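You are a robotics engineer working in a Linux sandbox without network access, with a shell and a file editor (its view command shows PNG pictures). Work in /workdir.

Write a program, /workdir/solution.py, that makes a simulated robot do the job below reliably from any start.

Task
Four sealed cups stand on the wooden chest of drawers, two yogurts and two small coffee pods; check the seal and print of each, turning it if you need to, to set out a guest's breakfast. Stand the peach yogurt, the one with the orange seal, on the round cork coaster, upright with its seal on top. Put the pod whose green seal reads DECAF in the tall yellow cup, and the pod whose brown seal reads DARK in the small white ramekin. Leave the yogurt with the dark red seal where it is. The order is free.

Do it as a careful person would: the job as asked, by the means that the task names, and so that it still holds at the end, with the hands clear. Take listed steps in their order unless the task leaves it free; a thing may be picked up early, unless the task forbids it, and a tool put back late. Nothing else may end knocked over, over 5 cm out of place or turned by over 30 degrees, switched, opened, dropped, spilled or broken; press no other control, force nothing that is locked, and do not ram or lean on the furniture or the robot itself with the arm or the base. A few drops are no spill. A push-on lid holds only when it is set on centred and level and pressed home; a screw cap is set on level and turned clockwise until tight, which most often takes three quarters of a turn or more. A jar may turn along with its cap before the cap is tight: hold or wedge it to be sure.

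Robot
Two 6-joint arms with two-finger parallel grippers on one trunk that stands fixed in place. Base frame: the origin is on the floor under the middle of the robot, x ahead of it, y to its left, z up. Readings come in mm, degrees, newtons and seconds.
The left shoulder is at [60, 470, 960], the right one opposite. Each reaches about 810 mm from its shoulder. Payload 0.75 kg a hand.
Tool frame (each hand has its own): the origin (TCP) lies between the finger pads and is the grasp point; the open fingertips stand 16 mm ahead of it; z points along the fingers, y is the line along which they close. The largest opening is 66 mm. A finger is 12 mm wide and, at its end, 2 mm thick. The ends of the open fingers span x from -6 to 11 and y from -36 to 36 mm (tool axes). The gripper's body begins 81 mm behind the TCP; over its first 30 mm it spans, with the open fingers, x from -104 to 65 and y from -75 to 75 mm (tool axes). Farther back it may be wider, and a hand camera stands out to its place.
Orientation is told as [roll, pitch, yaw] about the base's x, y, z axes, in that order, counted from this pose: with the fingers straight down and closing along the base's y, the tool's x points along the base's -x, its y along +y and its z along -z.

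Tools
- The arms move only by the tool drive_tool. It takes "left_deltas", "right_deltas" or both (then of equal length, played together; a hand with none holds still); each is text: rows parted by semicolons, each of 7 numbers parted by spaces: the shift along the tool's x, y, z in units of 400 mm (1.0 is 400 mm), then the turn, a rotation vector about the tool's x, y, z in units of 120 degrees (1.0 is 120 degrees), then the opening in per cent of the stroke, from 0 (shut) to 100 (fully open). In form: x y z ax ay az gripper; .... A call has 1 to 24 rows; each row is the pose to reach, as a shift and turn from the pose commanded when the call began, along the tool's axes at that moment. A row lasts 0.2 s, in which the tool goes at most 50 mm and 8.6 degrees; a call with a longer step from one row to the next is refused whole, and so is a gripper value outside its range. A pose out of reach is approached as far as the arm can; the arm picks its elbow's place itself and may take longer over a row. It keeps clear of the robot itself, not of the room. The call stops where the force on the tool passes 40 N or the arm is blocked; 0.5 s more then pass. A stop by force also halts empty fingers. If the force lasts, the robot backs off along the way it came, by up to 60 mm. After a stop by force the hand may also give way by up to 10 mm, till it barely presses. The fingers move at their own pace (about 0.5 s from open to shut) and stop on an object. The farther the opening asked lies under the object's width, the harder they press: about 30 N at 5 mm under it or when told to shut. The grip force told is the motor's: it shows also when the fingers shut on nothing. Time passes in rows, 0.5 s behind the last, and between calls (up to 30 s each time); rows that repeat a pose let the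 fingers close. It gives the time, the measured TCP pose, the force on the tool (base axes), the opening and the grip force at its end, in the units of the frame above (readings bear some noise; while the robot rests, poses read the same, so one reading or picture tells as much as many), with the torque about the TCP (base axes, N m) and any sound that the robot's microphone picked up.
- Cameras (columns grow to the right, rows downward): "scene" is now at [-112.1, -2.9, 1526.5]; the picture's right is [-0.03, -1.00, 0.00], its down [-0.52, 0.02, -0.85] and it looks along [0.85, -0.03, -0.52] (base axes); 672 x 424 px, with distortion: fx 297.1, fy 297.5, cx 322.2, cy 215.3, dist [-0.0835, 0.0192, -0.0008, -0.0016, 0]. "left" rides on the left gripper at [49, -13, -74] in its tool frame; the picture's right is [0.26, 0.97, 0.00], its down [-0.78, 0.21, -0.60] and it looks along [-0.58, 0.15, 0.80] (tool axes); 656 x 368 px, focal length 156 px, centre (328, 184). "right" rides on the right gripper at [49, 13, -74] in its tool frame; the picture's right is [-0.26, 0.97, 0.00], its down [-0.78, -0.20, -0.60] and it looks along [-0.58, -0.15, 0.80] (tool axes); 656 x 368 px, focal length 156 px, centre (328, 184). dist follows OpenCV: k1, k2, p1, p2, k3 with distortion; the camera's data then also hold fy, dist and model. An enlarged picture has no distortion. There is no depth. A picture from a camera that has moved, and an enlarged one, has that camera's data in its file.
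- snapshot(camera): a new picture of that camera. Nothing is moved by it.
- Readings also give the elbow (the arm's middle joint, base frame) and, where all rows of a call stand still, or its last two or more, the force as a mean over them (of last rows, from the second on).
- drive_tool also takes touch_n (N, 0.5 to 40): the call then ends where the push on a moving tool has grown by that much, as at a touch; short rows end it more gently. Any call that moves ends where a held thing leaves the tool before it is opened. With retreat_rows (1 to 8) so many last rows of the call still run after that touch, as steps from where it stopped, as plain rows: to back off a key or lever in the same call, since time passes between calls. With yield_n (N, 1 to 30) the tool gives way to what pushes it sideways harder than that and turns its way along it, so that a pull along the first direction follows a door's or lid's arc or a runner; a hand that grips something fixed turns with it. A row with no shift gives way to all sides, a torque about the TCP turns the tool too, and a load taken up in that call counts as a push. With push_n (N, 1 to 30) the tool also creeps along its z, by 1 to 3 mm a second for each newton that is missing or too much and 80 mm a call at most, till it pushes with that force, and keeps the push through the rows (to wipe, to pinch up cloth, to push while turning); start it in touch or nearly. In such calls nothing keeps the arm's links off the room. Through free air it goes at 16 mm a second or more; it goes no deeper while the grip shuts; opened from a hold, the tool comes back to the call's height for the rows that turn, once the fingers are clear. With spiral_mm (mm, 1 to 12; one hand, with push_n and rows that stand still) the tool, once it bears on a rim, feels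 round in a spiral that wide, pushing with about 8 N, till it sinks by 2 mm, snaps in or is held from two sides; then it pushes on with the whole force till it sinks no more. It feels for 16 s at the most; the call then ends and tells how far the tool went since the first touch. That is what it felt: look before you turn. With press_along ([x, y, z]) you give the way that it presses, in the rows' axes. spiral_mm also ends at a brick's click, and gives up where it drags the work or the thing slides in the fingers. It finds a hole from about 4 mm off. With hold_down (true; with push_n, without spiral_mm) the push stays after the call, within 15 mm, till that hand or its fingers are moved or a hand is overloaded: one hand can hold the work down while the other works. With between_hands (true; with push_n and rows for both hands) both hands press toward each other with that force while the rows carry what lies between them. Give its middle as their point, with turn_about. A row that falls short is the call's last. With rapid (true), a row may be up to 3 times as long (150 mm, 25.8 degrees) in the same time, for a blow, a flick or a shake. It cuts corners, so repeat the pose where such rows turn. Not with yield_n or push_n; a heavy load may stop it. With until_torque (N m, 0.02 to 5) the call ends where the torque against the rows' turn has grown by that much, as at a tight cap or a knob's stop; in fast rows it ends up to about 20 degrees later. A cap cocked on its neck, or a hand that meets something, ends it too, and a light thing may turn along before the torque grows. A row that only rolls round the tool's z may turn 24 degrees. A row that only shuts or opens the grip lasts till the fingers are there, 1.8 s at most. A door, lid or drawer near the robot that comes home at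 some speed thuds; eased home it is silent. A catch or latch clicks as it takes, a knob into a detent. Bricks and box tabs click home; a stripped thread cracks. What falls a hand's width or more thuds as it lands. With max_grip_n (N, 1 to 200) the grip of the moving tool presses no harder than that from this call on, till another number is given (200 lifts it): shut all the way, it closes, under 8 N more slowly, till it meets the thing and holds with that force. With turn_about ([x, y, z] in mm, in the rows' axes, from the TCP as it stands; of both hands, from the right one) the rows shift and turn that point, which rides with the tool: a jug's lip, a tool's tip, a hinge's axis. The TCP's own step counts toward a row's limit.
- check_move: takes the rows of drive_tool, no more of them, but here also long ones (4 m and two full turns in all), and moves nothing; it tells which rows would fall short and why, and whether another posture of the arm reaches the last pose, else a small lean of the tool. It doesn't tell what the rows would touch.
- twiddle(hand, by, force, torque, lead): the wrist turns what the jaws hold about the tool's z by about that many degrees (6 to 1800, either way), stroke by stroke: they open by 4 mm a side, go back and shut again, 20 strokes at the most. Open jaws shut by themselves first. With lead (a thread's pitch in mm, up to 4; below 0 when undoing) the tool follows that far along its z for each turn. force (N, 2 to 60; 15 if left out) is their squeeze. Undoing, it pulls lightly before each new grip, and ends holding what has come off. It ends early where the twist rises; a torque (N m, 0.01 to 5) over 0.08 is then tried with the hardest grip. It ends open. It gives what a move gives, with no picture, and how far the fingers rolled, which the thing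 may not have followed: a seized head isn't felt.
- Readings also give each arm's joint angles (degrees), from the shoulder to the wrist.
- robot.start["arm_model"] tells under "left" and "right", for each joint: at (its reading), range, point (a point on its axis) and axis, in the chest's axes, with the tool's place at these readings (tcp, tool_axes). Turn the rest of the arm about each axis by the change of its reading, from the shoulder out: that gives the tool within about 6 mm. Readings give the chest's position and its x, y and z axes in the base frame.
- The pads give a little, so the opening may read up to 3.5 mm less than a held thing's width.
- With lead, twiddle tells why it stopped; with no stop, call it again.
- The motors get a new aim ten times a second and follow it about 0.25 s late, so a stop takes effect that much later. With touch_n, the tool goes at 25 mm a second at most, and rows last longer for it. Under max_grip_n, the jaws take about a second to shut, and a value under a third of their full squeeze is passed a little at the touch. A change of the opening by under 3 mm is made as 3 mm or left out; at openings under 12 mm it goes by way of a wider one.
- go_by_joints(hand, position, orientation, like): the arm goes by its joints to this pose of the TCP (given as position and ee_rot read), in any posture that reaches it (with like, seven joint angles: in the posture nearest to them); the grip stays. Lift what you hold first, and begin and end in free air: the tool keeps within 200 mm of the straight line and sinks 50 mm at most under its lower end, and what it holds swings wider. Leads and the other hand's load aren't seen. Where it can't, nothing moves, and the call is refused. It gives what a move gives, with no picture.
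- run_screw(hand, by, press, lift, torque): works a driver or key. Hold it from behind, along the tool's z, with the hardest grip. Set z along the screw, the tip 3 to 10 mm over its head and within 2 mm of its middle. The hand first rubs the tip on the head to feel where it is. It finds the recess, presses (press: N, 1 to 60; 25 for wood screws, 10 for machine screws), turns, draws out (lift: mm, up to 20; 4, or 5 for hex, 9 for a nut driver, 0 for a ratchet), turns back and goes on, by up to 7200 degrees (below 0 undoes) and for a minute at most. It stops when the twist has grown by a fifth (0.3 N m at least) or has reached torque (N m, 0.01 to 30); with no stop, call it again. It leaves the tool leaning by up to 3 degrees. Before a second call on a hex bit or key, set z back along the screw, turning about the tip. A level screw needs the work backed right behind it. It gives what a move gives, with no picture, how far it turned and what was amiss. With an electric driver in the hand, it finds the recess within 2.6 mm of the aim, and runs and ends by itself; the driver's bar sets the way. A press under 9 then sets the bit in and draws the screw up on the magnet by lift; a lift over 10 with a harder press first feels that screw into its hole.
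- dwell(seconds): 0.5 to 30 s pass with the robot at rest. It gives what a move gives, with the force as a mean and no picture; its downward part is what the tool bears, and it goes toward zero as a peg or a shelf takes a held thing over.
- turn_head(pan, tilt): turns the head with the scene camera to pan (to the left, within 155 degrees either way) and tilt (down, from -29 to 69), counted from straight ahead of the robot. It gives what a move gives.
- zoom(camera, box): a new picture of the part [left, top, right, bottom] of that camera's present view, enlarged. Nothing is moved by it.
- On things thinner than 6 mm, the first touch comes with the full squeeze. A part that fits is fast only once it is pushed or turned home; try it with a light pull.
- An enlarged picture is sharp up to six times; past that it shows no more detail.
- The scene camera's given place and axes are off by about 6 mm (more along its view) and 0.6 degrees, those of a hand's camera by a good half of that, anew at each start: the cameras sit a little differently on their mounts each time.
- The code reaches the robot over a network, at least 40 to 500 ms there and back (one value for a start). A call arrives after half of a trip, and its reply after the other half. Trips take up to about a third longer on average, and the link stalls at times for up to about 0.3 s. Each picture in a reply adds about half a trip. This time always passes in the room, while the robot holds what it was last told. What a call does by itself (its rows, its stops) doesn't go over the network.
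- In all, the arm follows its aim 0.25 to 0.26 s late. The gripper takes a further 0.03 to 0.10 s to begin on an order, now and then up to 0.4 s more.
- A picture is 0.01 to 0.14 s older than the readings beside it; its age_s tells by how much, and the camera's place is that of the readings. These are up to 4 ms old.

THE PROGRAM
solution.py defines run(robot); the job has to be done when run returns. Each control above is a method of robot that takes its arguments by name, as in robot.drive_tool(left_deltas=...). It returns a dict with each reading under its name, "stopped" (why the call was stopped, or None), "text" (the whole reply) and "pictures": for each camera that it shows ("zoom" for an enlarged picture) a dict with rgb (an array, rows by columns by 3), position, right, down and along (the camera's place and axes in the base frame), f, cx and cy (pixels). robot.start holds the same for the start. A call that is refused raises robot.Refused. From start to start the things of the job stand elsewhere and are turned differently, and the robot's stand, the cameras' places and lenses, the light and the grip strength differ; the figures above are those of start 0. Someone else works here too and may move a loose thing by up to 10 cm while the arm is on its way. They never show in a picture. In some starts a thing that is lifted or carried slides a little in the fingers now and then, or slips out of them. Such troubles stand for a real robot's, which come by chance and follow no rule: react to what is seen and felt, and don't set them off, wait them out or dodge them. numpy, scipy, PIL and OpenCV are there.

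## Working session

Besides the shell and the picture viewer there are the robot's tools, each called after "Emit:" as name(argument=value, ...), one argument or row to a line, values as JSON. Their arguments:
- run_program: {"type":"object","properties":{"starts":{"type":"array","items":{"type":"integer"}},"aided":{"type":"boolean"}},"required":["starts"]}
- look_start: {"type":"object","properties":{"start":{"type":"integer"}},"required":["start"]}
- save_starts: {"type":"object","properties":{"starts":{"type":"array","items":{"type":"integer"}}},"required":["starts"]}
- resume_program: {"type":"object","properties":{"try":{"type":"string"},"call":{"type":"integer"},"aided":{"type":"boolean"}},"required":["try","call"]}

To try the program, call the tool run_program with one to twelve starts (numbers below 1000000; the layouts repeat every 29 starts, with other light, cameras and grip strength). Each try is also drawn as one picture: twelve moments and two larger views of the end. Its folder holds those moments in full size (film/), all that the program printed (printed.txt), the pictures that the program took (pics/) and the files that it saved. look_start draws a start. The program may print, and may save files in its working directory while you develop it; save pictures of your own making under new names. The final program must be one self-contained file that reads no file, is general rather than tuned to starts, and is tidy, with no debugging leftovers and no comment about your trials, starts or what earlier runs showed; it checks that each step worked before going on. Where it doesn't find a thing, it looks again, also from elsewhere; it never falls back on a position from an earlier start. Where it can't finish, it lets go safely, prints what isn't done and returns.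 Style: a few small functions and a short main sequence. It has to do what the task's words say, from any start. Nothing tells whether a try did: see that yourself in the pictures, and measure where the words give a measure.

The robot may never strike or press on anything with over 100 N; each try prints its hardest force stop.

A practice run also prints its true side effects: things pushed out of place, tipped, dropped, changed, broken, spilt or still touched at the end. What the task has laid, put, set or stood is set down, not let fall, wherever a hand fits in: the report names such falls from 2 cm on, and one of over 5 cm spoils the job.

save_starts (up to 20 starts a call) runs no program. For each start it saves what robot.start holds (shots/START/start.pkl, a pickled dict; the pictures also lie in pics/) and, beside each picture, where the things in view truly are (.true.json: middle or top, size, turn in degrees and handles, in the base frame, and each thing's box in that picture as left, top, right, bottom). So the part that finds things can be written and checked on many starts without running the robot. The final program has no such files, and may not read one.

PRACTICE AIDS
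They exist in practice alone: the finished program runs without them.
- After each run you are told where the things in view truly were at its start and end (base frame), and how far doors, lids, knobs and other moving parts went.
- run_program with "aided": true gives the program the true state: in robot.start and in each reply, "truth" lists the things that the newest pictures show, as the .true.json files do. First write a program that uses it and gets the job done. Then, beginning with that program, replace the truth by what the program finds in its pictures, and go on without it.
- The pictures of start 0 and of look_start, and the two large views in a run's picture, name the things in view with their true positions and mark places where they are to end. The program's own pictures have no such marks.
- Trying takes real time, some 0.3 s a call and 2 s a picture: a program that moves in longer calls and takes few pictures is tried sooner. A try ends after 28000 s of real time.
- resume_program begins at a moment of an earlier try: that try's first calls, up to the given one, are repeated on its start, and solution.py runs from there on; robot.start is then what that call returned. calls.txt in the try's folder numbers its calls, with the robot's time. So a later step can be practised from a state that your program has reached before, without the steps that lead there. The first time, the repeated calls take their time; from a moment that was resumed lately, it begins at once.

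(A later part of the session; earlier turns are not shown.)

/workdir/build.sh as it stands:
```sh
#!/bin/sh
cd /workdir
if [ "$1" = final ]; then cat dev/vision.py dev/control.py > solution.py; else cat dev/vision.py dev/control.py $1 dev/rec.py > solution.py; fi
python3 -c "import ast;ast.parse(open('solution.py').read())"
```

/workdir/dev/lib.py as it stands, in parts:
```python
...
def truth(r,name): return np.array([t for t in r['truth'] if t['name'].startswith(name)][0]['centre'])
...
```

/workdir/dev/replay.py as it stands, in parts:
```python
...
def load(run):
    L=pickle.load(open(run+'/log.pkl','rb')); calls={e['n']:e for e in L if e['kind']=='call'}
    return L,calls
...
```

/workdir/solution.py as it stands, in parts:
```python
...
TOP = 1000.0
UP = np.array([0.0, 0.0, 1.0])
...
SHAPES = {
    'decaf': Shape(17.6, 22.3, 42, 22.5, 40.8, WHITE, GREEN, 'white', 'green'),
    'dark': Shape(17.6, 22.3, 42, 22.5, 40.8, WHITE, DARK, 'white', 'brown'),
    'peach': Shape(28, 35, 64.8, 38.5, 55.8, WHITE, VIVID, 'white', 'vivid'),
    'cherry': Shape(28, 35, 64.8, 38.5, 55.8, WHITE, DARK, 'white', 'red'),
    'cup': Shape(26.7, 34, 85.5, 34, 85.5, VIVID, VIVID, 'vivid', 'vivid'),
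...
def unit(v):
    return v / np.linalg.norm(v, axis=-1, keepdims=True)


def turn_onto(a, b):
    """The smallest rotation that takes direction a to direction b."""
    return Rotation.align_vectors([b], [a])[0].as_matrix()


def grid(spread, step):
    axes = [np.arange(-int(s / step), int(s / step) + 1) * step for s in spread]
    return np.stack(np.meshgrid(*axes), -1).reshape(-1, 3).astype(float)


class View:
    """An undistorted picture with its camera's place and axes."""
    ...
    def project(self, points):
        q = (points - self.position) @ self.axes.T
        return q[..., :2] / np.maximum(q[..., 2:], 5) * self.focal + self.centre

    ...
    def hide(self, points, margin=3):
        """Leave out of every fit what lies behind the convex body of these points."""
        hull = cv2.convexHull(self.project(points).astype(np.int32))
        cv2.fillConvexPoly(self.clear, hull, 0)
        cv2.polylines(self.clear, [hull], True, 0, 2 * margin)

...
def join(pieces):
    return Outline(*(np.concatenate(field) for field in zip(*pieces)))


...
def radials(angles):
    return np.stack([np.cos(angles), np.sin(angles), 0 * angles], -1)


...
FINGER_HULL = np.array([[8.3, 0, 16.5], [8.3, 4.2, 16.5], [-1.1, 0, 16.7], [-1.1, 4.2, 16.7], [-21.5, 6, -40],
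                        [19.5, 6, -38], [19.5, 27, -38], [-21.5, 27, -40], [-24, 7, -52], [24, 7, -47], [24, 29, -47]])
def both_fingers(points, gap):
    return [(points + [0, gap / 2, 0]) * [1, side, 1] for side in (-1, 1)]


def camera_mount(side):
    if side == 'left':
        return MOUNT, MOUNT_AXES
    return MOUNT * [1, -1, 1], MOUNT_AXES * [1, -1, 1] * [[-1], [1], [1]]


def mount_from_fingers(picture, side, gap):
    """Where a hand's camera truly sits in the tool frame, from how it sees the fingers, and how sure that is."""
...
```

```bash
cd /workdir && cp dev/control.py dev/control_v1.py && cat > dev/control.py <<'E'


SHOULDERS = {'left': np.array([60.0, 470, 960]), 'right': np.array([60.0, -470, 960])}
FINGERS_DOWN = np.diag([-1.0, 1.0, -1.0])
UPPER_ARM, FOREARM, WRIST_BACK, WRIST_REACH = 306, 300, 200, 590
# How far waist, shoulder, elbow and wrist trail their command (degrees) while their angles fall or grow.
LAG_FALLING, LAG_GROWING = np.array([-0.15, -1.0, -0.8, -0.35]), np.array([0.15, 0.45, 0.25, 0.3])
STROKE = 66
PAD = np.array([2.0, 0, 8])
HAND_POINTS = np.concatenate([*both_fingers(np.linspace([5, 3, 16], [24, 29, -60], 7), STROKE),
                              grid([25, 75, 15], 12.5) + [0, 0, -96], grid([15, 30, 15], 15) + [50, 0, -92],
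                              grid([35, 35, 70], 35) + [0, 0, -190]])

Approach = namedtuple('Approach', 'room hand pick_axes place_axes')


class Trouble(Exception):
    """A step did not work out."""


def tool_axes(tilt, heading):
    """Fingers leaning out from straight down by tilt, toward heading (degrees), and closing level."""
    return Rotation.from_euler('yz', [-tilt, heading], degrees=True).as_matrix() @ FINGERS_DOWN


def polar(side, point):
    x, y = (point - SHOULDERS[side])[:2]
    return np.array([np.hypot(x, y), np.degrees(np.arctan2(y, x)), point[2]])


def from_polar(side, radius, bearing, z):
    return SHOULDERS[side] * [1, 1, 0] + radius * radials(np.radians(bearing)) + UP * z


def posture(side, position, axes):
    """The angles of waist, shoulder, elbow and wrist at a pose of the tool, with a point and the axis of each joint."""
    shoulder, wrist = SHOULDERS[side], position - WRIST_BACK * axes[:, 2]
    radius, bearing, z = polar(side, wrist)
    out = radials(np.radians(bearing))
    span = min(np.linalg.norm(wrist - shoulder), UPPER_ARM + FOREARM - 1)
    rise = np.arctan2(z - shoulder[2], radius) + np.arccos((UPPER_ARM ** 2 + span ** 2 - FOREARM ** 2) / (2 * UPPER_ARM * span))
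    fold = np.arccos((span ** 2 - UPPER_ARM ** 2 - FOREARM ** 2) / (2 * UPPER_ARM * FOREARM))
    droop = np.arctan2(-axes[2, 2], axes[:, 2] @ out) + rise - fold
    elbow = shoulder + UPPER_ARM * (np.cos(rise) * out + np.sin(rise) * UP)
    joints = [(shoulder, UP), *((point, np.cross(UP, out)) for point in (shoulder, elbow, wrist))]
    return np.array([bearing, *np.degrees([-rise, fold, droop])]), joints


def lead(side, position, axes, lag):
    """The pose to command so that joints which trail by lag leave the tool at the given pose."""
    for (point, axis), angle in zip(posture(side, position, axes)[1][::-1], lag[::-1]):
        turn = Rotation.from_rotvec(axis * angle, degrees=True).as_matrix()
        position, axes = point + turn @ (position - point), turn @ axes
    return position, axes


class Hand:
    """One arm. Its axes are the read ones put right by what its camera has seen of upright things."""

    def __init__(self, robot, side):
        self.robot, self.side = robot, side
        self.twist, self.mount, self.opening = np.eye(3), None, STROKE
        self.read(robot.start)
        self.aim = self.position, self.read_axes

    def read(self, reply):
        self.position = np.array(reply[self.side + '_position'])
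        self.read_axes = Rotation.from_euler('xyz', reply[self.side + '_ee_rot'], degrees=True).as_matrix() @ FINGERS_DOWN
        self.gap = reply[self.side + '_finger_gap']

    @property
    def axes(self):
        return self.read_axes @ self.twist

    def play(self, poses, **options):
        for first in range(0, len(poses), 24):
            origin, frame = self.aim
            rows = [[*(position - origin) @ frame / 400, *Rotation.from_matrix(frame.T @ axes).as_rotvec(degrees=True) / 120,
                     100 * self.opening / STROKE] for position, axes in poses[first:first + 24]]
            text = '; '.join(' '.join(f'{value:.5f}' for value in row) for row in rows)
            reply = self.robot.drive_tool(**{self.side + '_deltas': text}, **options)
            self.read(reply)
            self.aim = poses[first:first + 24][-1]
            if reply['stopped']:
                self.aim = self.position, self.read_axes
                raise Trouble(f'the {self.side} arm was stopped: {reply["stopped"]}')

    def glide(self, position, axes=None, pace=35):
        """Ease to a pose, swinging about the shoulder at up to pace mm a row and leading the joints' friction."""
        start, end = polar(self.side, self.position), polar(self.side, position)
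        turn = np.zeros(3) if axes is None else Rotation.from_matrix(self.read_axes.T @ axes @ self.twist.T).as_rotvec()
        length = np.linalg.norm((end - start) * [1, np.radians(max(start[0], end[0])), 1])
        count = max(4, int(1.6 * max(length / pace, np.degrees(np.linalg.norm(turn)) / 6)) + 1)
        angles = posture(self.side, self.position, self.read_axes)[0]
        lag = posture(self.side, *self.aim)[0] - angles
        least, most = np.minimum(lag, LAG_FALLING), np.maximum(lag, LAG_GROWING)
        poses = []
        for share in (1 - np.cos(np.pi * np.arange(1, count + 1) / count)) / 2:
            pose = (from_polar(self.side, *(start + share * (end - start))),
                    self.read_axes @ Rotation.from_rotvec(share * turn).as_matrix())
            before, angles = angles, posture(self.side, *pose)[0]
            lag = np.clip(lag + np.clip(5 * (angles - before), -0.6, 0.6), least, most)
            poses.append(lead(self.side, *pose, lag))
        self.play(poses + poses[-1:])
        print('   glide', (position - from_polar(self.side, *start)).round(), 'miss', (position - self.position).round(1))

    def reach(self, position, axes, pace=35, within=3):
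        """Glide to a pose, and again while the soft joints leave the tool off it."""
        for _ in range(3):
            self.glide(position, axes, pace)
            if np.linalg.norm(position - self.position) < within:
                break

    def grip(self, opening, **options):
        self.opening = opening
        self.play([self.aim] * 4, **options)

    def rise(self, z, pace=20):
        if self.position[2] < z - 10:
            self.glide(self.position + UP * (z - self.position[2]), pace=pace)

    def rest(self):
        """Draw back to beside the chest, out of the head's view of it."""
        inward = -35 if self.side == 'left' else 35
        self.rise(1140)
        bearing = polar(self.side, self.position)[1]
        if abs(bearing) < 10 or bearing * inward < 0:
            self.glide(from_polar(self.side, 180, bearing, 1160), tool_axes(40, bearing))
        self.glide(from_polar(self.side, 190, inward, 1160), tool_axes(40, inward))

    def look(self):
        picture = self.robot.snapshot(camera=self.side)['pictures'][self.side]
        if self.mount is None:
            mount, quality = mount_from_fingers(picture, self.side, self.gap)
            print('mount', mount.round(1), round(quality, 2))
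            if quality < 0.7:
                raise Trouble('the fingers are not seen clearly')
            self.mount = mount
        view = View(picture, self.position + self.axes @ self.mount, camera_mount(self.side)[1] @ self.axes.T)
        for finger in both_fingers(FINGER_HULL, self.gap):
            view.hide(self.position + finger @ self.axes.T)
        return view

    def sight(self, view, name, foot, spread, lean):
        """Where an upright thing stands as this arm reckons; how it seems to lean corrects the hand's axes."""
        seen = locate(view, name, foot, spread, lean=lean)
        if seen.quality < 0.5:
            raise Trouble(f'the {name} is not seen from the {self.side} hand')
        upright = turn_onto(seen.axis, UP)
        self.twist = self.read_axes.T @ upright @ self.axes
        print(name, (self.position + upright @ (seen.foot - self.position)).round(1), round(seen.quality, 2),
              'twist', Rotation.from_matrix(self.twist).as_rotvec(degrees=True).round(1))
        return self.position + upright @ (seen.foot - self.position)


def survey(robot):
    """Where each thing stands on the chest, from three enlarged pictures of the head's camera."""
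    scene = View(robot.snapshot(camera='scene')['pictures']['scene'])
    found = {}
    for y in (-240, 40, 320):
        middle, spread = np.array([490, y, TOP]), np.array([190, 170, 0])
        corners = scene.project(middle + (grid([1, 1, 0], 1) * (spread + 45))[:, None] + [0 * UP, 80 * UP]).reshape(-1, 2)
        box = np.clip([*corners.min(0), *corners.max(0)], 0, scene.rgb.shape[1::-1] * 2)
        view = View(robot.zoom(camera='scene', box=[int(v) for v in box])['pictures']['zoom'])
        for name in SHAPES:
            seen = locate(view, name, middle, spread)
            if seen.quality > (found[name].quality if name in found else 0.45):
                found[name] = seen
    print('SURVEY', {n: (*np.round(s.foot[:2]).tolist(), round(float(s.quality), 2)) for n, s in found.items()})
    return {name: seen.foot for name, seen in found.items()}


def room_for(position, axes, things):
    """How near the open hand comes to the things, at a pose and on its way in along the fingers."""
    points = position + np.concatenate([HAND_POINTS - [0, 0, back] for back in (0, 30, 60, 90)]) @ axes.T
    gaps = [np.maximum(np.hypot(*(points - foot)[:, :2].T) - SHAPES[name].cap, points[:, 2] - foot[2] - SHAPES[name].height)
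            for name, foot in things.items()]
    return np.min(gaps, initial=15)


def heading_for(side, tilt, spot, headroom, things):
    """The room and the tool's axes of the best way in to a spot that the arm also reaches headroom above it."""
    best = -np.inf, None
    for swing in (0, -10, 10, -20, 20, -30, 30):
        axes = tool_axes(tilt, polar(side, spot)[1] + swing)
        if np.linalg.norm(spot + UP * headroom - WRIST_BACK * axes[:, 2] - SHOULDERS[side]) < WRIST_REACH:
            best = max(best, (room_for(spot, axes, things) - 0.1 * abs(swing), axes), key=lambda way: way[0])
    return best


def plan(hands, things, name, target, tilts, heights):
    """The hand and its axes for taking a thing and for putting it down, with the most room among the others."""
    ways = []
    for hand in hands:
        for rank, tilt in enumerate(tilts):
            (room, axes), (room_there, axes_there) = (
                heading_for(hand.side, tilt, things[at] + UP * height, 60, {k: v for k, v in things.items() if k not in (name, at)})
                for at, height in zip((name, target), heights))
            far = polar(hand.side, things[name])[0]
            ways.append(Approach(min(room, room_there) - 0.2 * rank - 0.005 * far, hand, axes, axes_there))
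    best = max(ways, key=lambda way: way.room)
    if best.room < -10:
        raise Trouble(f'there is no clear way to take the {name} to the {target}')
    print('PLAN', name, best.hand.side, round(best.room, 1), [Rotation.from_matrix(a @ FINGERS_DOWN).as_euler('xyz', degrees=True).round() for a in best[2:]])
    return best


def pick(hand, name, foot, axes, height, force):
    """Close in on a thing by sight and grip it height above its foot; give where its foot was."""
    offset = UP * height - axes @ PAD
    hand.glide(foot + offset - 110 * axes[:, 2] + UP * 30, axes)
    spread, lean = [30, 30, 20], 4
    for back in (90, 55, 25):
        hand.reach(foot + offset - back * axes[:, 2], axes, 20, 3 if back < 60 else 8)
        foot = hand.sight(hand.look(), name, foot, spread, lean)
        spread, lean = [10, 10, 10], 1
    hand.reach(foot + offset, axes, 10, 2.5)
    hand.grip(0, max_grip_n=force)
    print('gap', hand.gap)
    if hand.gap < 1.7 * SHAPES[name].foot:
        raise Trouble(f'the {name} is not between the fingers')
    return foot


def hull_of(name, foot, axis=UP):
    shape, ring = SHAPES[name], radials(np.linspace(0, 2 * np.pi, 16, endpoint=False))
    points = np.concatenate([ring * shape.foot, ring * shape.cap + UP * shape.cap_z, ring * shape.cap + UP * shape.height])
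    return foot + points @ turn_onto(UP, axis).T


def see_held(hand, view, name, hang):
    """Where the held thing's foot now hangs in the tool frame; what it covers is left out of the view."""
    seen = locate(view, name, hand.position + hand.axes @ hang, [6, 6, 10], lean=5)
    print('held', ((seen.foot - hand.position) @ hand.axes).round(1), seen.axis.round(3), round(seen.quality, 2), hand.gap)
    view.hide(hull_of(name, seen.foot, seen.axis))
    return (seen.foot - hand.position) @ hand.axes if seen.quality > 0.6 else hang


def move_pod(hands, things, name, target):
    rim = SHAPES[target].height
    _, hand, pick_axes, axes = plan(hands, things, name, target, range(35, 70, 5), (46, rim + 10))
    origin = pick(hand, name, things[name], pick_axes, 42, 8)
    hang = (origin - hand.position) @ hand.axes
    hand.rise(hand.position[2] + 20, 10)
    hang = see_held(hand, hand.look(), name, hang)
    hand.rise(TOP + rim + 60)
    foot, spread = things[target], [30, 30, 15]
    for height, short in ((rim + 16, 10), (rim - 8, 3)):
        hand.reach(foot + UP * height - short * unit(axes[:, 2] * [1, 1, 0]) - axes @ hang, axes, 25 if height > rim else 8, 5)
        view = hand.look()
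        hang = see_held(hand, view, name, hang)
        foot, spread = hand.sight(view, target, foot, spread, 0.5), [8, 8, 8]
    hand.reach(foot + UP * max(6.5, rim - 37) - axes @ hang, axes, 8, 4)
    hand.grip(hand.gap + 8)
    hand.rise(hand.position[2] + 30, 10)
    hand.opening = STROKE
    hand.glide(foot + UP * (rim + 85) - 40 * unit(axes[:, 2] * [1, 1, 0]), axes, 20)
    hand.look()


def move_yogurt(hands, things, name, target):
    _, hand, pick_axes, axes = plan(hands, things, name, target, [55], (22, 28))
    origin = pick(hand, name, things[name], pick_axes, 17, 14)
    hang = (origin - hand.position) @ hand.axes
    foot = origin + things[target] - things[name]
    hand.reach(hand.position + UP * 18, pick_axes, 6, 4)
    hand.reach(foot + UP * 19 - axes @ hang, axes, 15, 4)
    view = hand.look()
    view.hide(hull_of(name, hand.position + hand.axes @ hang))
    print('coaster', foot.round(1), locate(view, target, foot, [20, 20, 5]))
    hand.reach(foot + UP * 5.5 - axes @ hang, axes, 5)
    hand.grip(STROKE)
    hand.glide(hand.position - 80 * axes[:, 2], pace=12)
    hand.look()


JOBS = [(move_pod, 'decaf', 'cup'), (move_pod, 'dark', 'ramekin'), (move_yogurt, 'peach', 'coaster')]


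def run(robot):
    robot.turn_head(pan=5, tilt=42)
    hands = [Hand(robot, side) for side in SHOULDERS]
    for hand in hands:
        hand.rest()
    for move, name, target in JOBS:
        for attempt in range(3):
            things = survey(robot)
            try:
                if name not in things or target not in things:
                    raise Trouble('not found')
                move(hands, things, name, target)
                break
            except Trouble as trouble:
                print('TROUBLE', trouble)
                for hand in hands:
                    if hand.position[0] > 260:
                        hand.look()
                        hand.grip(STROKE)
                        hand.glide(hand.position - 50 * hand.axes[:, 2], pace=12)
            finally:
                for hand in hands:
                    if hand.position[0] > 260:
                        hand.rest()
    survey(robot)
E
cat > dev/rec.py <<'E'


# ---- development recorder ----
import pickle as _pk, traceback as _tb, builtins as _bi
_LOG=[]
class _Rec:
    def __init__(s,r):
        s._r=r; s.start=r.start; s.Refused=r.Refused; s.n=0; s.truth={}
        _LOG.append(dict(kind='start',r={k:v for k,v in r.start.items() if k!='pictures'}))
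        s.note(r.start,True)
    def note(s,r,quiet=False):
        for t in r.get('truth') or []:
            if 'napkin' in t['name'] or 'door' in t['name'] or 'drawer' in t['name']: continue
            k=t['name'].split()[0]; c=np.array(t['centre']); old=s.truth.get(k)
            if not quiet and (old is None or np.linalg.norm(c-old[0])>1.8 or abs(t.get('tilt',0)-old[1])>2): print('        T',k,c.tolist(),t.get('tilt'))
            elif old is not None: continue
            s.truth[k]=(c,t.get('tilt',0))
    def __getattr__(s,name):
        f=getattr(s._r,name)
        def call(**kw):
            r=f(**kw); s.n+=1
            _LOG.append(dict(kind='call',n=s.n,name=name,kw=kw,r={k:v for k,v in r.items() if k!='pictures'},pics={k:{a:b for a,b in p.items() if a!='rgb'} for k,p in r.get('pictures',{}).items()}))
            extra=[l for l in r['text'].split('\n') if not l.startswith(('time','left_','right_','chest','head','taken','left joints','right joints')) and 'times; it has' not in l]
            if extra or r['stopped']: print(name,'STOPPED' if r['stopped'] else '',r['stopped'] or '',extra)
            s.note(r)
            return r
        return call
_OUT=[]
def print(*a): _OUT.append(f'#{_R[0].n} '+' '.join(str(x) for x in a))
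_locate=locate
def locate(view,name,foot,spread,axis=UP,lean=0.01):
    s=_locate(view,name,foot,spread,axis,lean)
    _LOG.append(dict(kind='locate',n=_R[0].n,name=name,foot=np.array(foot),spread=spread,axis=axis,lean=lean,position=view.position,axes=view.axes,clear=np.packbits(view.clear),out=tuple(s)))
    return s
_run=run; _R=[None]
def run(robot):
    _R[0]=_Rec(robot)
    try: _run(_R[0])
    except Exception: print('CRASH',_tb.format_exc())
    finally:
        _pk.dump(_LOG,open('log.pkl','wb')); open('out.txt','w').write('\n'.join(_OUT)+'\n')
        _bi.print('\n'.join(l[:160] for l in _OUT if any(k in l for k in('TROUBLE','CRASH','Not done','not done'))))
E
./build.sh && python3 - <<'E'
import sys; sys.path.insert(0,'/workdir')
import solution as S, numpy as np, json,time
S.print=print
class H: 
    def __init__(s,side): s.side=side
NM=dict(decaf='decaf',dark='dark',peach='peach',cherry='cherry',cup='yellow',ramekin='ramekin',coaster='cork')
for st in range(29):
    T=json.load(open(f'/workdir/shots/{st}/pics/000_scene.true.json'))['things']
    th={k:np.array(t['centre'])*[1,1,0]+[0,0,1000] for k,v in NM.items() for t in T if t['name'].startswith(v)}
    if len(th)<7: print(st,'missing',set(NM)-set(th)); continue
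    hs=[H('left'),H('right')]; out=[]
    S.print=lambda *a: out.append(' '.join(str(x) for x in a[1:]).replace('array','').replace(' ',''))
    S.plan(hs,th,'decaf','cup',range(35,70,5),(46,95)); del th['decaf']
    S.plan(hs,th,'dark','ramekin',range(35,70,5),(46,51)); del th['dark']
    S.plan(hs,th,'peach','coaster',[55],(22,28))
    print(st,*out)
E
```

```text
0 decafleft12.8[([0.,-45.,-37.]),([0.,-45.,-46.])] darkright13.0[([0.,-35.,45.]),([0.,-35.,52.])] peachleft8.4[([0.,-55.,-46.]),([0.,-55.,-47.])]
1 missing {'cherry'}
2 decafleft13.1[([0.,-40.,-28.]),([-0.,-40.,-42.])] darkright13.0[([-0.,-35.,44.]),([0.,-35.,54.])] peachleft10.5[([0.,-55.,-30.]),([0.,-55.,-40.])]
3 decafleft13.4[([0.,-35.,-27.]),([-0.,-35.,-44.])] darkright13.0[([0.,-35.,42.]),([0.,-35.,53.])] peachleft12.5[([0.,-55.,-52.]),([0.,-55.,-40.])]
4 decafleft12.1[([-0.,-65.,-28.]),([0.,-65.,-38.])] darkright12.9[([0.,-35.,47.]),([0.,-35.,55.])] peachleft8.6[([0.,-55.,-42.]),([0.,-55.,-43.])]
5 decafleft12.9[([0.,-45.,-30.]),([-0.,-45.,-43.])] darkright12.9[([-0.,-35.,46.]),([0.,-35.,55.])] peachleft11.5[([0.,-55.,-42.]),([0.,-55.,-40.])]
6 decafleft12.8[([0.,-50.,-23.]),([0.,-50.,-40.])] darkright12.7[([0.,-35.,48.]),([0.,-35.,54.])] peachleft8.6[([0.,-55.,-42.]),([0.,-55.,-43.])]
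7 decafleft12.9[([-0.,-45.,-33.]),([0.,-45.,-45.])] darkright12.8[([0.,-35.,50.]),([0.,-35.,55.])] peachleft8.6[([0.,-55.,-42.]),([0.,-55.,-43.])]
8 decafleft12.3[([0.,-60.,-33.]),([0.,-60.,-41.])] darkright12.7[([0.,-35.,51.]),([0.,-35.,55.])] peachleft8.6[([0.,-55.,-42.]),([0.,-55.,-43.])]
9 decafleft13.3[([0.,-35.,-29.]),([0.,-35.,-42.])] darkright12.7[([-0.,-35.,52.]),([0.,-35.,55.])] peachleft11.5[([0.,-55.,-42.]),([0.,-55.,-41.])]
10 decafleft12.3[([0.,-60.,-34.]),([0.,-60.,-36.])] darkright13.0[([-0.,-35.,45.]),([-0.,-35.,53.])] peachleft10.0[([0.,-55.,-32.]),([-0.,-55.,-44.])]
11 decafleft12.3[([-0.,-60.,-28.]),([-0.,-60.,-40.])] darkright12.9[([-0.,-35.,49.]),([0.,-35.,53.])] peachleft10.4[([-0.,-55.,-31.]),([0.,-55.,-43.])]
12 decafleft13.4[([-0.,-35.,-28.]),([0.,-35.,-43.])] darkright12.8[([0.,-35.,49.]),([0.,-35.,55.])] peachleft8.6[([0.,-55.,-42.]),([0.,-55.,-43.])]
13 decafleft13.2[([0.,-40.,-25.]),([0.,-40.,-40.])] darkright12.7[([-0.,-35.,52.]),([0.,-35.,55.])] peachleft12.5[([0.,-55.,-52.]),([-0.,-55.,-37.])]
14 decafleft12.8[([0.,-45.,-35.]),([-0.,-45.,-42.])] darkright12.7[([-0.,-35.,52.]),([0.,-35.,55.])] peachleft8.6[([0.,-55.,-42.]),([0.,-55.,-43.])]
15 missing {'cherry'}
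16 decafleft12.6[([0.,-50.,-35.]),([0.,-50.,-41.])] darkright12.7[([-0.,-35.,51.]),([0.,-35.,54.])] peachleft8.6[([0.,-55.,-42.]),([0.,-55.,-43.])]
17 decafleft12.6[([0.,-50.,-35.]),([0.,-50.,-44.])] darkright12.7[([0.,-35.,49.]),([0.,-35.,55.])] peachleft8.6[([0.,-55.,-42.]),([0.,-55.,-43.])]
18 decafleft11.8[([0.,-65.,-45.]),([0.,-65.,-49.])] darkright13.1[([-0.,-35.,43.]),([-0.,-35.,48.])] peachleft7.2[([-0.,-55.,-39.]),([0.,-55.,-51.])]
19 decafleft13.0[([0.,-40.,-35.]),([0.,-40.,-42.])] darkright12.8[([0.,-35.,50.]),([0.,-35.,55.])] peachleft8.6[([0.,-55.,-42.]),([0.,-55.,-43.])]
20 decafleft12.9[([0.,-45.,-33.]),([-0.,-45.,-41.])] darkright12.9[([0.,-35.,47.]),([0.,-35.,54.])] peachleft8.6[([0.,-55.,-42.]),([0.,-55.,-43.])]
21 decafleft13.0[([0.,-45.,-30.]),([0.,-45.,-41.])] darkright13.0[([0.,-35.,45.]),([-0.,-35.,53.])] peachleft10.5[([0.,-55.,-32.]),([0.,-55.,-43.])]
22 decafleft13.1[([0.,-40.,-29.]),([0.,-40.,-40.])] darkright12.8[([0.,-35.,46.]),([0.,-35.,53.])] peachleft8.6[([0.,-55.,-42.]),([0.,-55.,-43.])]
23 decafleft12.3[([0.,-60.,-36.]),([-0.,-60.,-44.])] darkright13.0[([-0.,-35.,42.]),([0.,-35.,52.])] peachleft9.4[([0.,-55.,-23.]),([0.,-55.,-46.])]
24 decafleft12.5[([0.,-60.,-18.]),([0.,-60.,-38.])] darkright12.7[([-0.,-35.,50.]),([0.,-35.,55.])] peachleft8.6[([0.,-55.,-42.]),([0.,-55.,-43.])]
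25 decafleft12.2[([0.,-65.,-25.]),([-0.,-65.,-40.])] darkright12.7[([-0.,-35.,50.]),([0.,-35.,55.])] peachleft8.6[([0.,-55.,-42.]),([0.,-55.,-43.])]
26 decafleft12.3[([-0.,-60.,-31.]),([0.,-60.,-39.])] darkright13.0[([0.,-35.,46.]),([-0.,-35.,52.])] peachleft9.4[([0.,-55.,-18.]),([0.,-55.,-43.])]
27 decafleft13.0[([-0.,-45.,-28.]),([0.,-45.,-42.])] darkright12.8[([-0.,-35.,48.]),([-0.,-35.,55.])] peachleft8.6[([0.,-55.,-42.]),([0.,-55.,-43.])]
28 decafleft12.8[([0.,-50.,-31.]),([0.,-50.,-39.])] darkright13.0[([0.,-35.,44.]),([0.,-35.,54.])] peachleft10.5[([0.,-55.,-32.]),([-0.,-55.,-42.])]
```

```bash
cd /workdir && sed -i 's/room_for(spot, axes, things) - 0.1 \* abs(swing)/room_for(spot, axes, things) - 0.4 * abs(swing)/; s/UP \* height, 60, {k/UP * height, 52, {k/; s/306, 300, 200, 590/306, 300, 200, 595/; s/range(35, 70, 5)/range(35, 70, 3)/' dev/control.py && ./build.sh
```

```text
(no output)
```

Emit:
run_program(
  starts=[1,2,4,18],
  aided=true,
)

```text
start 1: the program ran to its end; ended at 190 s after 94 calls; force stops 0; side effects: none; picture: runs/007_start1/film.png
truly, at the start (base frame, mm): peach yogurt cup middle [360.0, 130.0, 1033.0], turned 90.0 degrees; cork coaster middle [373.0, 230.0, 1004.0], turned 90.0 degrees; decaf coffee pod middle [340.0, 414.0, 1021.0], turned 38.0 degrees; yellow child cup middle [507.0, 86.0, 1043.0], turned 131.0 degrees; dark coffee pod middle [347.0, -119.0, 1021.0], turned -87.0 degrees; ramekin middle [370.0, 30.0, 1021.0], turned 90.0 degrees; orange napkin middle [528.0, 279.0, 1001.0], its own corners [[389.0, 420.0, 1001.0], [386.0, 150.0, 1001.0], [659.0, 142.0, 1001.0], [662.0, 413.0, 1001.0]], 100% lying open; pantry right door middle [305.0, 816.0, 1044.0], turned to 0.0 degrees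 (shut 0.0, open 100.0)
truly, at the end (base frame, mm): peach yogurt cup middle [364.0, 130.0, 1033.0], turned 92.0 degrees; cork coaster middle [373.0, 230.0, 1004.0], turned 90.0 degrees; yellow child cup middle [508.0, 87.0, 1043.0], turned 132.0 degrees; dark coffee pod middle [374.0, 31.0, 1026.0], turned -79.0 degrees; ramekin middle [370.0, 30.0, 1021.0], turned 90.0 degrees; orange napkin middle [528.0, 279.0, 1001.0], its own corners [[389.0, 421.0, 1001.0], [386.0, 150.0, 1001.0], [659.0, 142.0, 1001.0], [662.0, 413.0, 1001.0]], 100% lying open; cherry yogurt cup middle [500.0, -50.0, 1033.0], turned 90.0 degrees
truly, parts that move: pantry right door turns from 0 (shut) to 100 (open) degrees: 0 at the start, 0 to 0 on the way, 0 at the end; linen chest top drawer slides from 0 (shut) to 280 (open) mm: 0 at the start, 0 to 0 on the way, 0 at the end; linen chest second drawer slides from 0 (shut) to 280 (open) mm: -0 at the start, -0 to -0 on the way, -0 at the end
#69 TROUBLE not found
#81 TROUBLE the peach is not seen from the left hand
#90 TROUBLE not found

start 2: the program ran to its end; ended at 189 s after 100 calls; force stops 0; side effects: kid cup tipped; kid cup was pushed out of place; picture: runs/007_start2/film.png
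truly, at the start (base frame, mm): peach yogurt cup middle [375.0, 90.0, 1033.0], turned -10.0 degrees; cork coaster middle [364.0, 211.0, 1004.0], turned 115.0 degrees; decaf coffee pod middle [357.0, 313.0, 1021.0], turned 90.0 degrees; yellow child cup middle [505.0, 74.0, 1043.0], turned 57.0 degrees; dark coffee pod middle [347.0, -191.0, 1021.0], turned 46.0 degrees; ramekin middle [362.0, -53.0, 1020.0], turned -134.0 degrees; orange napkin middle [528.0, 229.0, 1001.0], its own corners [[389.0, 371.0, 1001.0], [386.0, 100.0, 1000.0], [659.0, 92.0, 1001.0], [662.0, 363.0, 1001.0]], 100% lying open; pantry right door middle [305.0, 766.0, 1044.0], turned to 0.0 degrees (shut 0.0, open 100.0); cherry yogurt cup middle [500.0, -100.0, 1033.0], turned 90.0 degrees
truly, at the end (base frame, mm): peach yogurt cup middle [402.0, 65.0, 1033.0], turned -28.0 degrees; cork coaster middle [360.0, 226.0, 1004.0], turned 117.0 degrees; decaf coffee pod middle [375.0, 137.0, 1024.0], turned 133.0 degrees; yellow child cup middle [373.0, 134.0, 1029.0], turned 128.0 degrees; dark coffee pod middle [366.0, -53.0, 1026.0], turned 56.0 degrees; ramekin middle [362.0, -53.0, 1020.0], turned -134.0 degrees; orange napkin middle [528.0, 229.0, 1001.0], its own corners [[389.0, 372.0, 1001.0], [385.0, 101.0, 1001.0], [658.0, 92.0, 1001.0], [663.0, 363.0, 1001.0]], 100% lying open; cherry yogurt cup middle [500.0, -100.0, 1033.0], turned 90.0 degrees; pantry right door middle [305.0, 766.0, 1044.0], turned to 0.0 degrees (shut 0.0, open 100.0); blue napkin middle [528.0, -111.0, 1000.0], its own corners [[389.0, 31.0, 1001.0], [386.0, -240.0, 1001.0], [659.0, -248.0, 1002.0], [662.0, 23.0, 1002.0]], 100% lying open
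truly, parts that move: pantry right door turns from 0 (shut) to 100 (open) degrees: 0 at the start, 0 to 0 on the way, 0 at the end; linen chest top drawer slides from 0 (shut) to 280 (open) mm: 0 at the start, 0 to 0 on the way, 0 at the end; linen chest second drawer slides from 0 (shut) to 280 (open) mm: -0 at the start, -0 to -0 on the way, -0 at the end
#67 TROUBLE the peach is not seen from the left hand
#79 TROUBLE the peach is not seen from the left hand
#91 TROUBLE the peach is not seen from the left hand

start 4: the program ran to its end; ended at 199 s after 104 calls; force stops 0; side effects: none; picture: runs/007_start4/film.png
truly, at the start (base frame, mm): peach yogurt cup middle [360.0, 80.0, 1033.0], turned 90.0 degrees; cork coaster middle [373.0, 180.0, 1004.0], turned 90.0 degrees; decaf coffee pod middle [355.0, 316.0, 1021.0], turned -112.0 degrees; yellow child cup middle [599.0, 43.0, 1043.0], turned -28.0 degrees; dark coffee pod middle [349.0, -160.0, 1021.0], turned -88.0 degrees; ramekin middle [370.0, -20.0, 1021.0], turned 90.0 degrees; orange napkin middle [528.0, 229.0, 1001.0], its own corners [[389.0, 370.0, 1001.0], [386.0, 100.0, 1001.0], [659.0, 92.0, 1001.0], [662.0, 363.0, 1001.0]], 100% lying open; pantry right door middle [305.0, 766.0, 1044.0], turned to 0.0 degrees (shut 0.0, open 100.0); cherry yogurt cup middle [500.0, -100.0, 1033.0], turned 90.0 degrees
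truly, at the end (base frame, mm): peach yogurt cup middle [368.0, 180.0, 1039.0], turned 90.0 degrees; cork coaster middle [374.0, 180.0, 1003.0], turned 92.0 degrees; decaf coffee pod middle [355.0, 316.0, 1021.0], turned -112.0 degrees; yellow child cup middle [599.0, 43.0, 1043.0], turned -28.0 degrees; dark coffee pod middle [373.0, -18.0, 1026.0], turned -80.0 degrees; ramekin middle [372.0, -19.0, 1021.0], turned 90.0 degrees; orange napkin middle [528.0, 229.0, 1001.0], its own corners [[389.0, 370.0, 1001.0], [386.0, 100.0, 1001.0], [659.0, 92.0, 1001.0], [662.0, 363.0, 1001.0]], 100% lying open; cherry yogurt cup middle [500.0, -100.0, 1033.0], turned 90.0 degrees; pantry right door middle [305.0, 766.0, 1044.0], turned to 0.0 degrees (shut 0.0, open 100.0); blue napkin middle [528.0, -111.0, 1000.0], its own corners [[389.0, 31.0, 1001.0], [386.0, -240.0, 1001.0], [659.0, -248.0, 1002.0], [662.0, 23.0, 1002.0]], 100% lying open
truly, parts that move: pantry right door turns from 0 (shut) to 100 (open) degrees: 0 at the start, 0 to 0 on the way, 0 at the end; linen chest top drawer slides from 0 (shut) to 280 (open) mm: 0 at the start, 0 to 0 on the way, 0 at the end; linen chest second drawer slides from 0 (shut) to 280 (open) mm: -0 at the start, -0 to -0 on the way, -0 at the end
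#13 TROUBLE the decaf is not seen from the left hand
#25 TROUBLE the decaf is not seen from the left hand
#39 TROUBLE the decaf is not seen from the left hand

start 18: the program ran to its end; ended at 239 s after 128 calls; force stops 0; side effects: none; picture: runs/007_start18/film.png
truly, at the start (base frame, mm): peach yogurt cup middle [360.0, -20.0, 1033.0], turned 90.0 degrees; cork coaster middle [373.0, 80.0, 1004.0], turned 90.0 degrees; decaf coffee pod middle [341.0, 188.0, 1021.0], turned 112.0 degrees; yellow child cup middle [510.0, -54.0, 1043.0], turned 102.0 degrees; dark coffee pod middle [341.0, -206.0, 1021.0], turned 111.0 degrees; ramekin middle [370.0, -120.0, 1021.0], turned 90.0 degrees; pantry right door middle [305.0, 666.0, 1044.0], turned to 0.0 degrees (shut 0.0, open 100.0); cherry yogurt cup middle [500.0, -200.0, 1033.0], turned 90.0 degrees; blue napkin middle [528.0, -211.0, 1000.0], its own corners [[389.0, -69.0, 1001.0], [386.0, -340.0, 1001.0], [659.0, -348.0, 1002.0], [662.0, -77.0, 1002.0]], 100% lying open
truly, at the end (base frame, mm): peach yogurt cup middle [365.0, 76.0, 1039.0], turned 112.0 degrees; cork coaster middle [369.0, 80.0, 1003.0], turned 94.0 degrees; yellow child cup middle [510.0, -55.0, 1043.0], turned 101.0 degrees; dark coffee pod middle [342.0, -260.0, 1021.0], turned -131.0 degrees; ramekin middle [370.0, -120.0, 1021.0], turned 90.0 degrees; pantry right door middle [305.0, 666.0, 1044.0], turned to 0.0 degrees (shut 0.0, open 100.0); cherry yogurt cup middle [500.0, -200.0, 1033.0], turned 90.0 degrees; blue napkin middle [528.0, -211.0, 1000.0], its own corners [[389.0, -69.0, 1001.0], [386.0, -340.0, 1001.0], [659.0, -348.0, 1002.0], [662.0, -77.0, 1002.0]], 100% lying open; orange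 napkin middle [528.0, 129.0, 1001.0], its own corners [[389.0, 270.0, 1001.0], [386.0, 0.0, 1001.0], [659.0, -8.0, 1001.0], [662.0, 263.0, 1001.0]], 100% lying open
truly, parts that move: pantry right door turns from 0 (shut) to 100 (open) degrees: 0 at the start, 0 to 0 on the way, 0 at the end; linen chest top drawer slides from 0 (shut) to 280 (open) mm: 0 at the start, 0 to 0 on the way, 0 at the end; linen chest second drawer slides from 0 (shut) to 280 (open) mm: -0 at the start, -0 to -0 on the way, -0 at the end
#49 TROUBLE the right arm was stopped: stopped in row 5 (right hand): the held thing left the tool; the commanded pose is now the measured one
#73 TROUBLE the right arm was stopped: stopped in row 5 (right hand): the held thing left the tool; the commanded pose is now the measured one
#81 TROUBLE not found
#92 TROUBLE the peach is not seen from the left hand
```

```bash
cd /workdir; cut -c1-210 runs/007_start2/out.txt
```

```text
#2    glide [-77. -50.   2.] miss [ 2.2 -0.4 -2.6]
#3    glide [-61.   0.   2.] miss [ 2.7 -0.5 -3. ]
#4    glide [-22. 109.  -3.] miss [ 1.  -0.9 -3.3]
#8 SURVEY {'dark': (341.0, -197.0, 0.98), 'cherry': (491.0, -108.0, 0.68), 'peach': (368.0, 79.0, 0.56), 'cup': (492.0, 61.0, 0.46), 'ramekin': (355.0, -62.0, 0.49), 'coaster': (354.0, 195.0, 0.75), 'decaf': (3
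#8 PLAN decaf left 13.3 [array([  0., -35., -31.]), array([ -0., -35., -43.])]
#9    glide [ 79. -31.   7.] miss [-3.1 -3.8 -0.2]
#10    glide [  7. -10. -47.] miss [-0.2 -0.1 -0.4]
#11 mount [ 48.4 -11.4 -74.9] 1.0
#11 decaf [355.1 317.4 996.9] 0.97 twist [-2.  -3.   1.4]
#12    glide [ 23.  11. -32.] miss [-0.9 -0.1 -0.4]
#13 decaf [355.7 315.3 998.7] 0.95 twist [-2.4 -2.9  1.6]
#14    glide [ 14. -11. -23.] miss [ 0.4 -0.3  1.8]
#15 decaf [356.1 316.1 998.2] 0.98 twist [-2.4 -2.7  1.6]
#16    glide [ 13.  -7. -19.] miss [ 0.1 -0.3 -1.1]
#17 gap 43.9
#18         T decaf [358.0, 312.0, 1044.0] 0
#18    glide [ 0.  0. 20.] miss [-0.4  0.2 -2.5]
#19 held [25.6 -0.5 41.8] [-0.003  0.008  1.   ] 0.96 43.9
#20         T decaf [359.0, 313.0, 1121.0] 0
#20    glide [ 0.  0. 76.] miss [-0.4  0.3 -1.1]
#21         T decaf [485.0, 59.0, 1122.0] 1
#21    glide [ 128. -247.    4.] miss [-0.7  0.5  3.4]
#22 held [25.7 -0.4 42.2] [ 0.011 -0.005  1.   ] 0.77 43.9
#22 cup [507.5  79.8 994.5] 0.85 twist [-1.7 -3.5  1.2]
#23         T decaf [503.0, 72.0, 1101.0] 10
#23         T yellow [507.0, 77.0, 1043.0] 1
#23    glide [ 20.  15. -26.] miss [-0.5  0.6 -0.7]
#24 held [24.8 -6.5 37.6] [0.153 0.091 0.984] 0.78 44.3
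#24 cup [507.2  82.1 996.1] 0.73 twist [-1.3 -3.3  0.9]
#25         T decaf [510.0, 75.0, 1069.0] 9
#25         T yellow [507.0, 79.0, 1043.0] 0
#25    glide [  7.   4. -32.] miss [-0.1  1.9 -0.1]
#26         T decaf [509.0, 77.0, 1027.0] 2
#26         T yellow [507.0, 77.0, 1044.0] 2
#27         T decaf [529.0, 88.0, 1043.0] 19
#27         T yellow [527.0, 86.0, 1059.0] 19
#27    glide [ 0. -0. 30.] miss [-3.   0.1  3.3]
#28         T decaf [506.0, 124.0, 1066.0] 29
#28         T yellow [503.0, 119.0, 1082.0] 29
#28    glide [-36.  23.  46.] miss [-2.4  2.  21. ]
#30         T decaf [247.0, 385.0, 1086.0] 33
#30         T yellow [242.0, 381.0, 1102.0] 33
#30    glide [-265.  253.   14.] miss [ 6.9 -5.5 -2.5]
#34         T decaf [245.0, 385.0, 1084.0] 33
#34         T yellow [241.0, 381.0, 1100.0] 33
#34 SURVEY {'dark': (341.0, -197.0, 0.98), 'cherry': (491.0, -108.0, 0.68), 'peach': (368.0, 79.0, 0.56), 'ramekin': (356.0, -62.0, 0.51), 'coaster': (353.0, 196.0, 0.69)}
#34 PLAN dark right 13.0 [array([ -0., -35.,  44.]), array([  0., -35.,  54.])]
#35    glide [ 79. 117.   7.] miss [-1.7 -1.7  1.9]
#36    glide [  7.   6. -44.] miss [-0.8  0.8  0.7]
#37 mount [ 54.8  15.9 -80. ] 0.97
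#37 dark [ 343.8 -201.5 1000.5] 0.88 twist [ 3.6 -1.3 -2.5]
#38    glide [ 16.  11. -27.] miss [-2.3  1.5  1.2]
#39    glide [-2.  2.  1.] miss [-2.4  2.3 -1.3]
#40    glide [-2.  2. -1.] miss [-1.9  1.2 -0.5]
#41 dark [ 345.4 -199.8 1001.1] 0.86 twist [ 3.8 -1.3 -2.6]
#42    glide [ 12.  15. -24.] miss [ 1.3 -0.9  2.5]
#43 dark [ 346.4 -199.  1000.6] 0.84 twist [ 3.7 -1.6 -2.6]
#44    glide [ 13.  10. -19.] miss [-1.9  0.9  1.1]
#45         T dark [349.0, -193.0, 1021.0] 0
#45 gap 43.9
#46         T yellow [239.0, 382.0, 1099.0] 32
#46         T dark [352.0, -193.0, 1040.0] 1
#46    glide [ 0.  0. 20.] miss [-2.1  0.5  0.8]
#47 held [25.5  0.7 41.1] [0.004 0.004 1.   ] 0.75 43.9
#48         T dark [353.0, -196.0, 1076.0] 1
#48    glide [ 0.  0. 34.] miss [-1.1  2.4 -1.4]
#49         T dark [348.0, -61.0, 1075.0] 0
#49    glide [ -2. 132.   3.] miss [ 0.4 -0.2  2.5]
#50 held [25.5  0.9 40.6] [ 0.01  -0.009  1.   ] 0.78 43.9
#50 ramekin [365.3 -61.6 998.2] 0.98 twist [ 3.8 -2.1 -2.7]
#51         T dark [364.0, -55.0, 1047.0] 1
#51    glide [ 15.   6. -24.] miss [-1.2 -0.3  3.6]
#52 held [25.6  0.8 40.7] [ 0.009 -0.005  1.   ] 0.75 43.9
#52 ramekin [365.  -60.4 998.2] 0.89 twist [ 3.8 -2.2 -2.7]
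#53         T dark [368.0, -51.0, 1026.0] 0
#53    glide [  0.   3. -23.] miss [-4.6  0.  -0. ]
#54         T dark [366.0, -53.0, 1026.0] 0
#54    glide [-5.  0. -0.] miss [-2.4  1.3  0.3]
#56    glide [ 0.  0. 30.] miss [-0.5  0.   0.1]
#57         T decaf [243.0, 386.0, 1084.0] 32
#57    glide [-23. -28.  45.] miss [-0.1  0.7  3.5]
#59    glide [ 0.  0. 19.] miss [-3.2  1.3  1.7]
#60    glide [-129. -266.   22.] miss [ 3.6  0.9 -2.8]
#64 SURVEY {'cherry': (491.0, -108.0, 0.7), 'dark': (364.0, -62.0, 0.86), 'peach': (368.0, 79.0, 0.54), 'ramekin': (355.0, -61.0, 0.55), 'coaster': (354.0, 195.0, 0.75)}
#64 PLAN peach left 4.5 [array([  0., -55., -32.]), array([  0., -55., -43.])]
#65         T peach [378.0, 86.0, 1033.0] 1
#65         T decaf [326.0, 124.0, 1046.0] 38
#65         T yellow [319.0, 123.0, 1061.0] 38
#65    glide [  78. -238.  -46.] miss [0.  0.2 0.9]
#66         T peach [398.0, 68.0, 1033.0] 0
#66         T cork [360.0, 226.0, 1004.0] 1
#66         T decaf [371.0, 148.0, 1028.0] 80
#66         T yellow [358.0, 139.0, 1035.0] 81
#66    glide [ 14.  -8. -41.] miss [-1.3 -0.3  1. ]
#67 TROUBLE the peach is not seen from the left hand
#70         T decaf [337.0, 171.0, 1055.0] 81
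#70         T yellow [324.0, 162.0, 1061.0] 82
#70    glide [-35.  21.  29.] miss [1.  0.  2.8]
#71         T decaf [340.0, 174.0, 1099.0] 81
#71         T yellow [327.0, 165.0, 1105.0] 82
#71    glide [ 0.  0. 41.] miss [-1.4 -1.4 -0.9]
#72         T decaf [284.0, 412.0, 1110.0] 77
#72         T yellow [273.0, 402.0, 1118.0] 78
#72    glide [-52. 217.  19.] miss [ 3.5 -1.7 -3.5]
#76         T decaf [284.0, 412.0, 1112.0] 77
#76 SURVEY {'cherry': (491.0, -108.0, 0.69), 'dark': (364.0, -62.0, 0.86), 'peach': (390.0, 57.0, 0.62), 'ramekin': (356.0, -62.0, 0.56), 'coaster': (349.0, 211.0, 0.75)}
#76 PLAN peach left 8.4 [array([  0., -55., -41.]), array([  0., -55., -42.])]
#77         T peach [402.0, 65.0, 1033.0] 0
#77         T decaf [373.0, 141.0, 1025.0] 84
#77         T yellow [371.0, 139.0, 1030.0] 85
#77    glide [ 106. -243.  -47.] miss [-0.5  1.   0. ]
#78         T decaf [375.0, 137.0, 1024.0] 86
#78         T yellow [373.0, 134.0, 1029.0] 87
#78    glide [ 12. -10. -41.] miss [-1.8 -0.2 -0.6]
#79 TROUBLE the peach is not seen from the left hand
#82    glide [-31.  27.  29.] miss [-0.1  0.2  3.3]
#83    glide [ 0.  0. 40.] miss [ 0.9  0.7 -2.4]
#84    glide [-85. 225.  18.] miss [ 3.3 -1.7 -4. ]
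#88 SURVEY {'cherry': (491.0, -108.0, 0.69), 'dark': (364.0, -62.0, 0.85), 'peach': (394.0, 54.0, 0.53), 'ramekin': (356.0, -62.0, 0.53), 'coaster': (349.0, 210.0, 0.71)}
#88 PLAN peach left 8.3 [array([  0., -55., -41.]), array([  0., -55., -42.])]
#89    glide [ 110. -246.  -48.] miss [-0.1  0.8 -0.8]
#90    glide [ 12. -10. -42.] miss [-1.8  0.9  0.4]
#91 TROUBLE the peach is not seen from the left hand
#94    glide [-31.  27.  28.] miss [-0.1  0.   3. ]
#95    glide [ 0.  0. 41.] miss [ 0.4  0.  -1.5]
#96    glide [-89. 229.  18.] miss [ 3.6 -0.9 -5. ]
#100 SURVEY {'cherry': (491.0, -108.0, 0.7), 'dark': (364.0, -62.0, 0.86), 'peach': (394.0, 54.0, 0.55), 'ramekin': (356.0, -62.0, 0.54), 'coaster': (350.0, 209.0, 0.71)}
```

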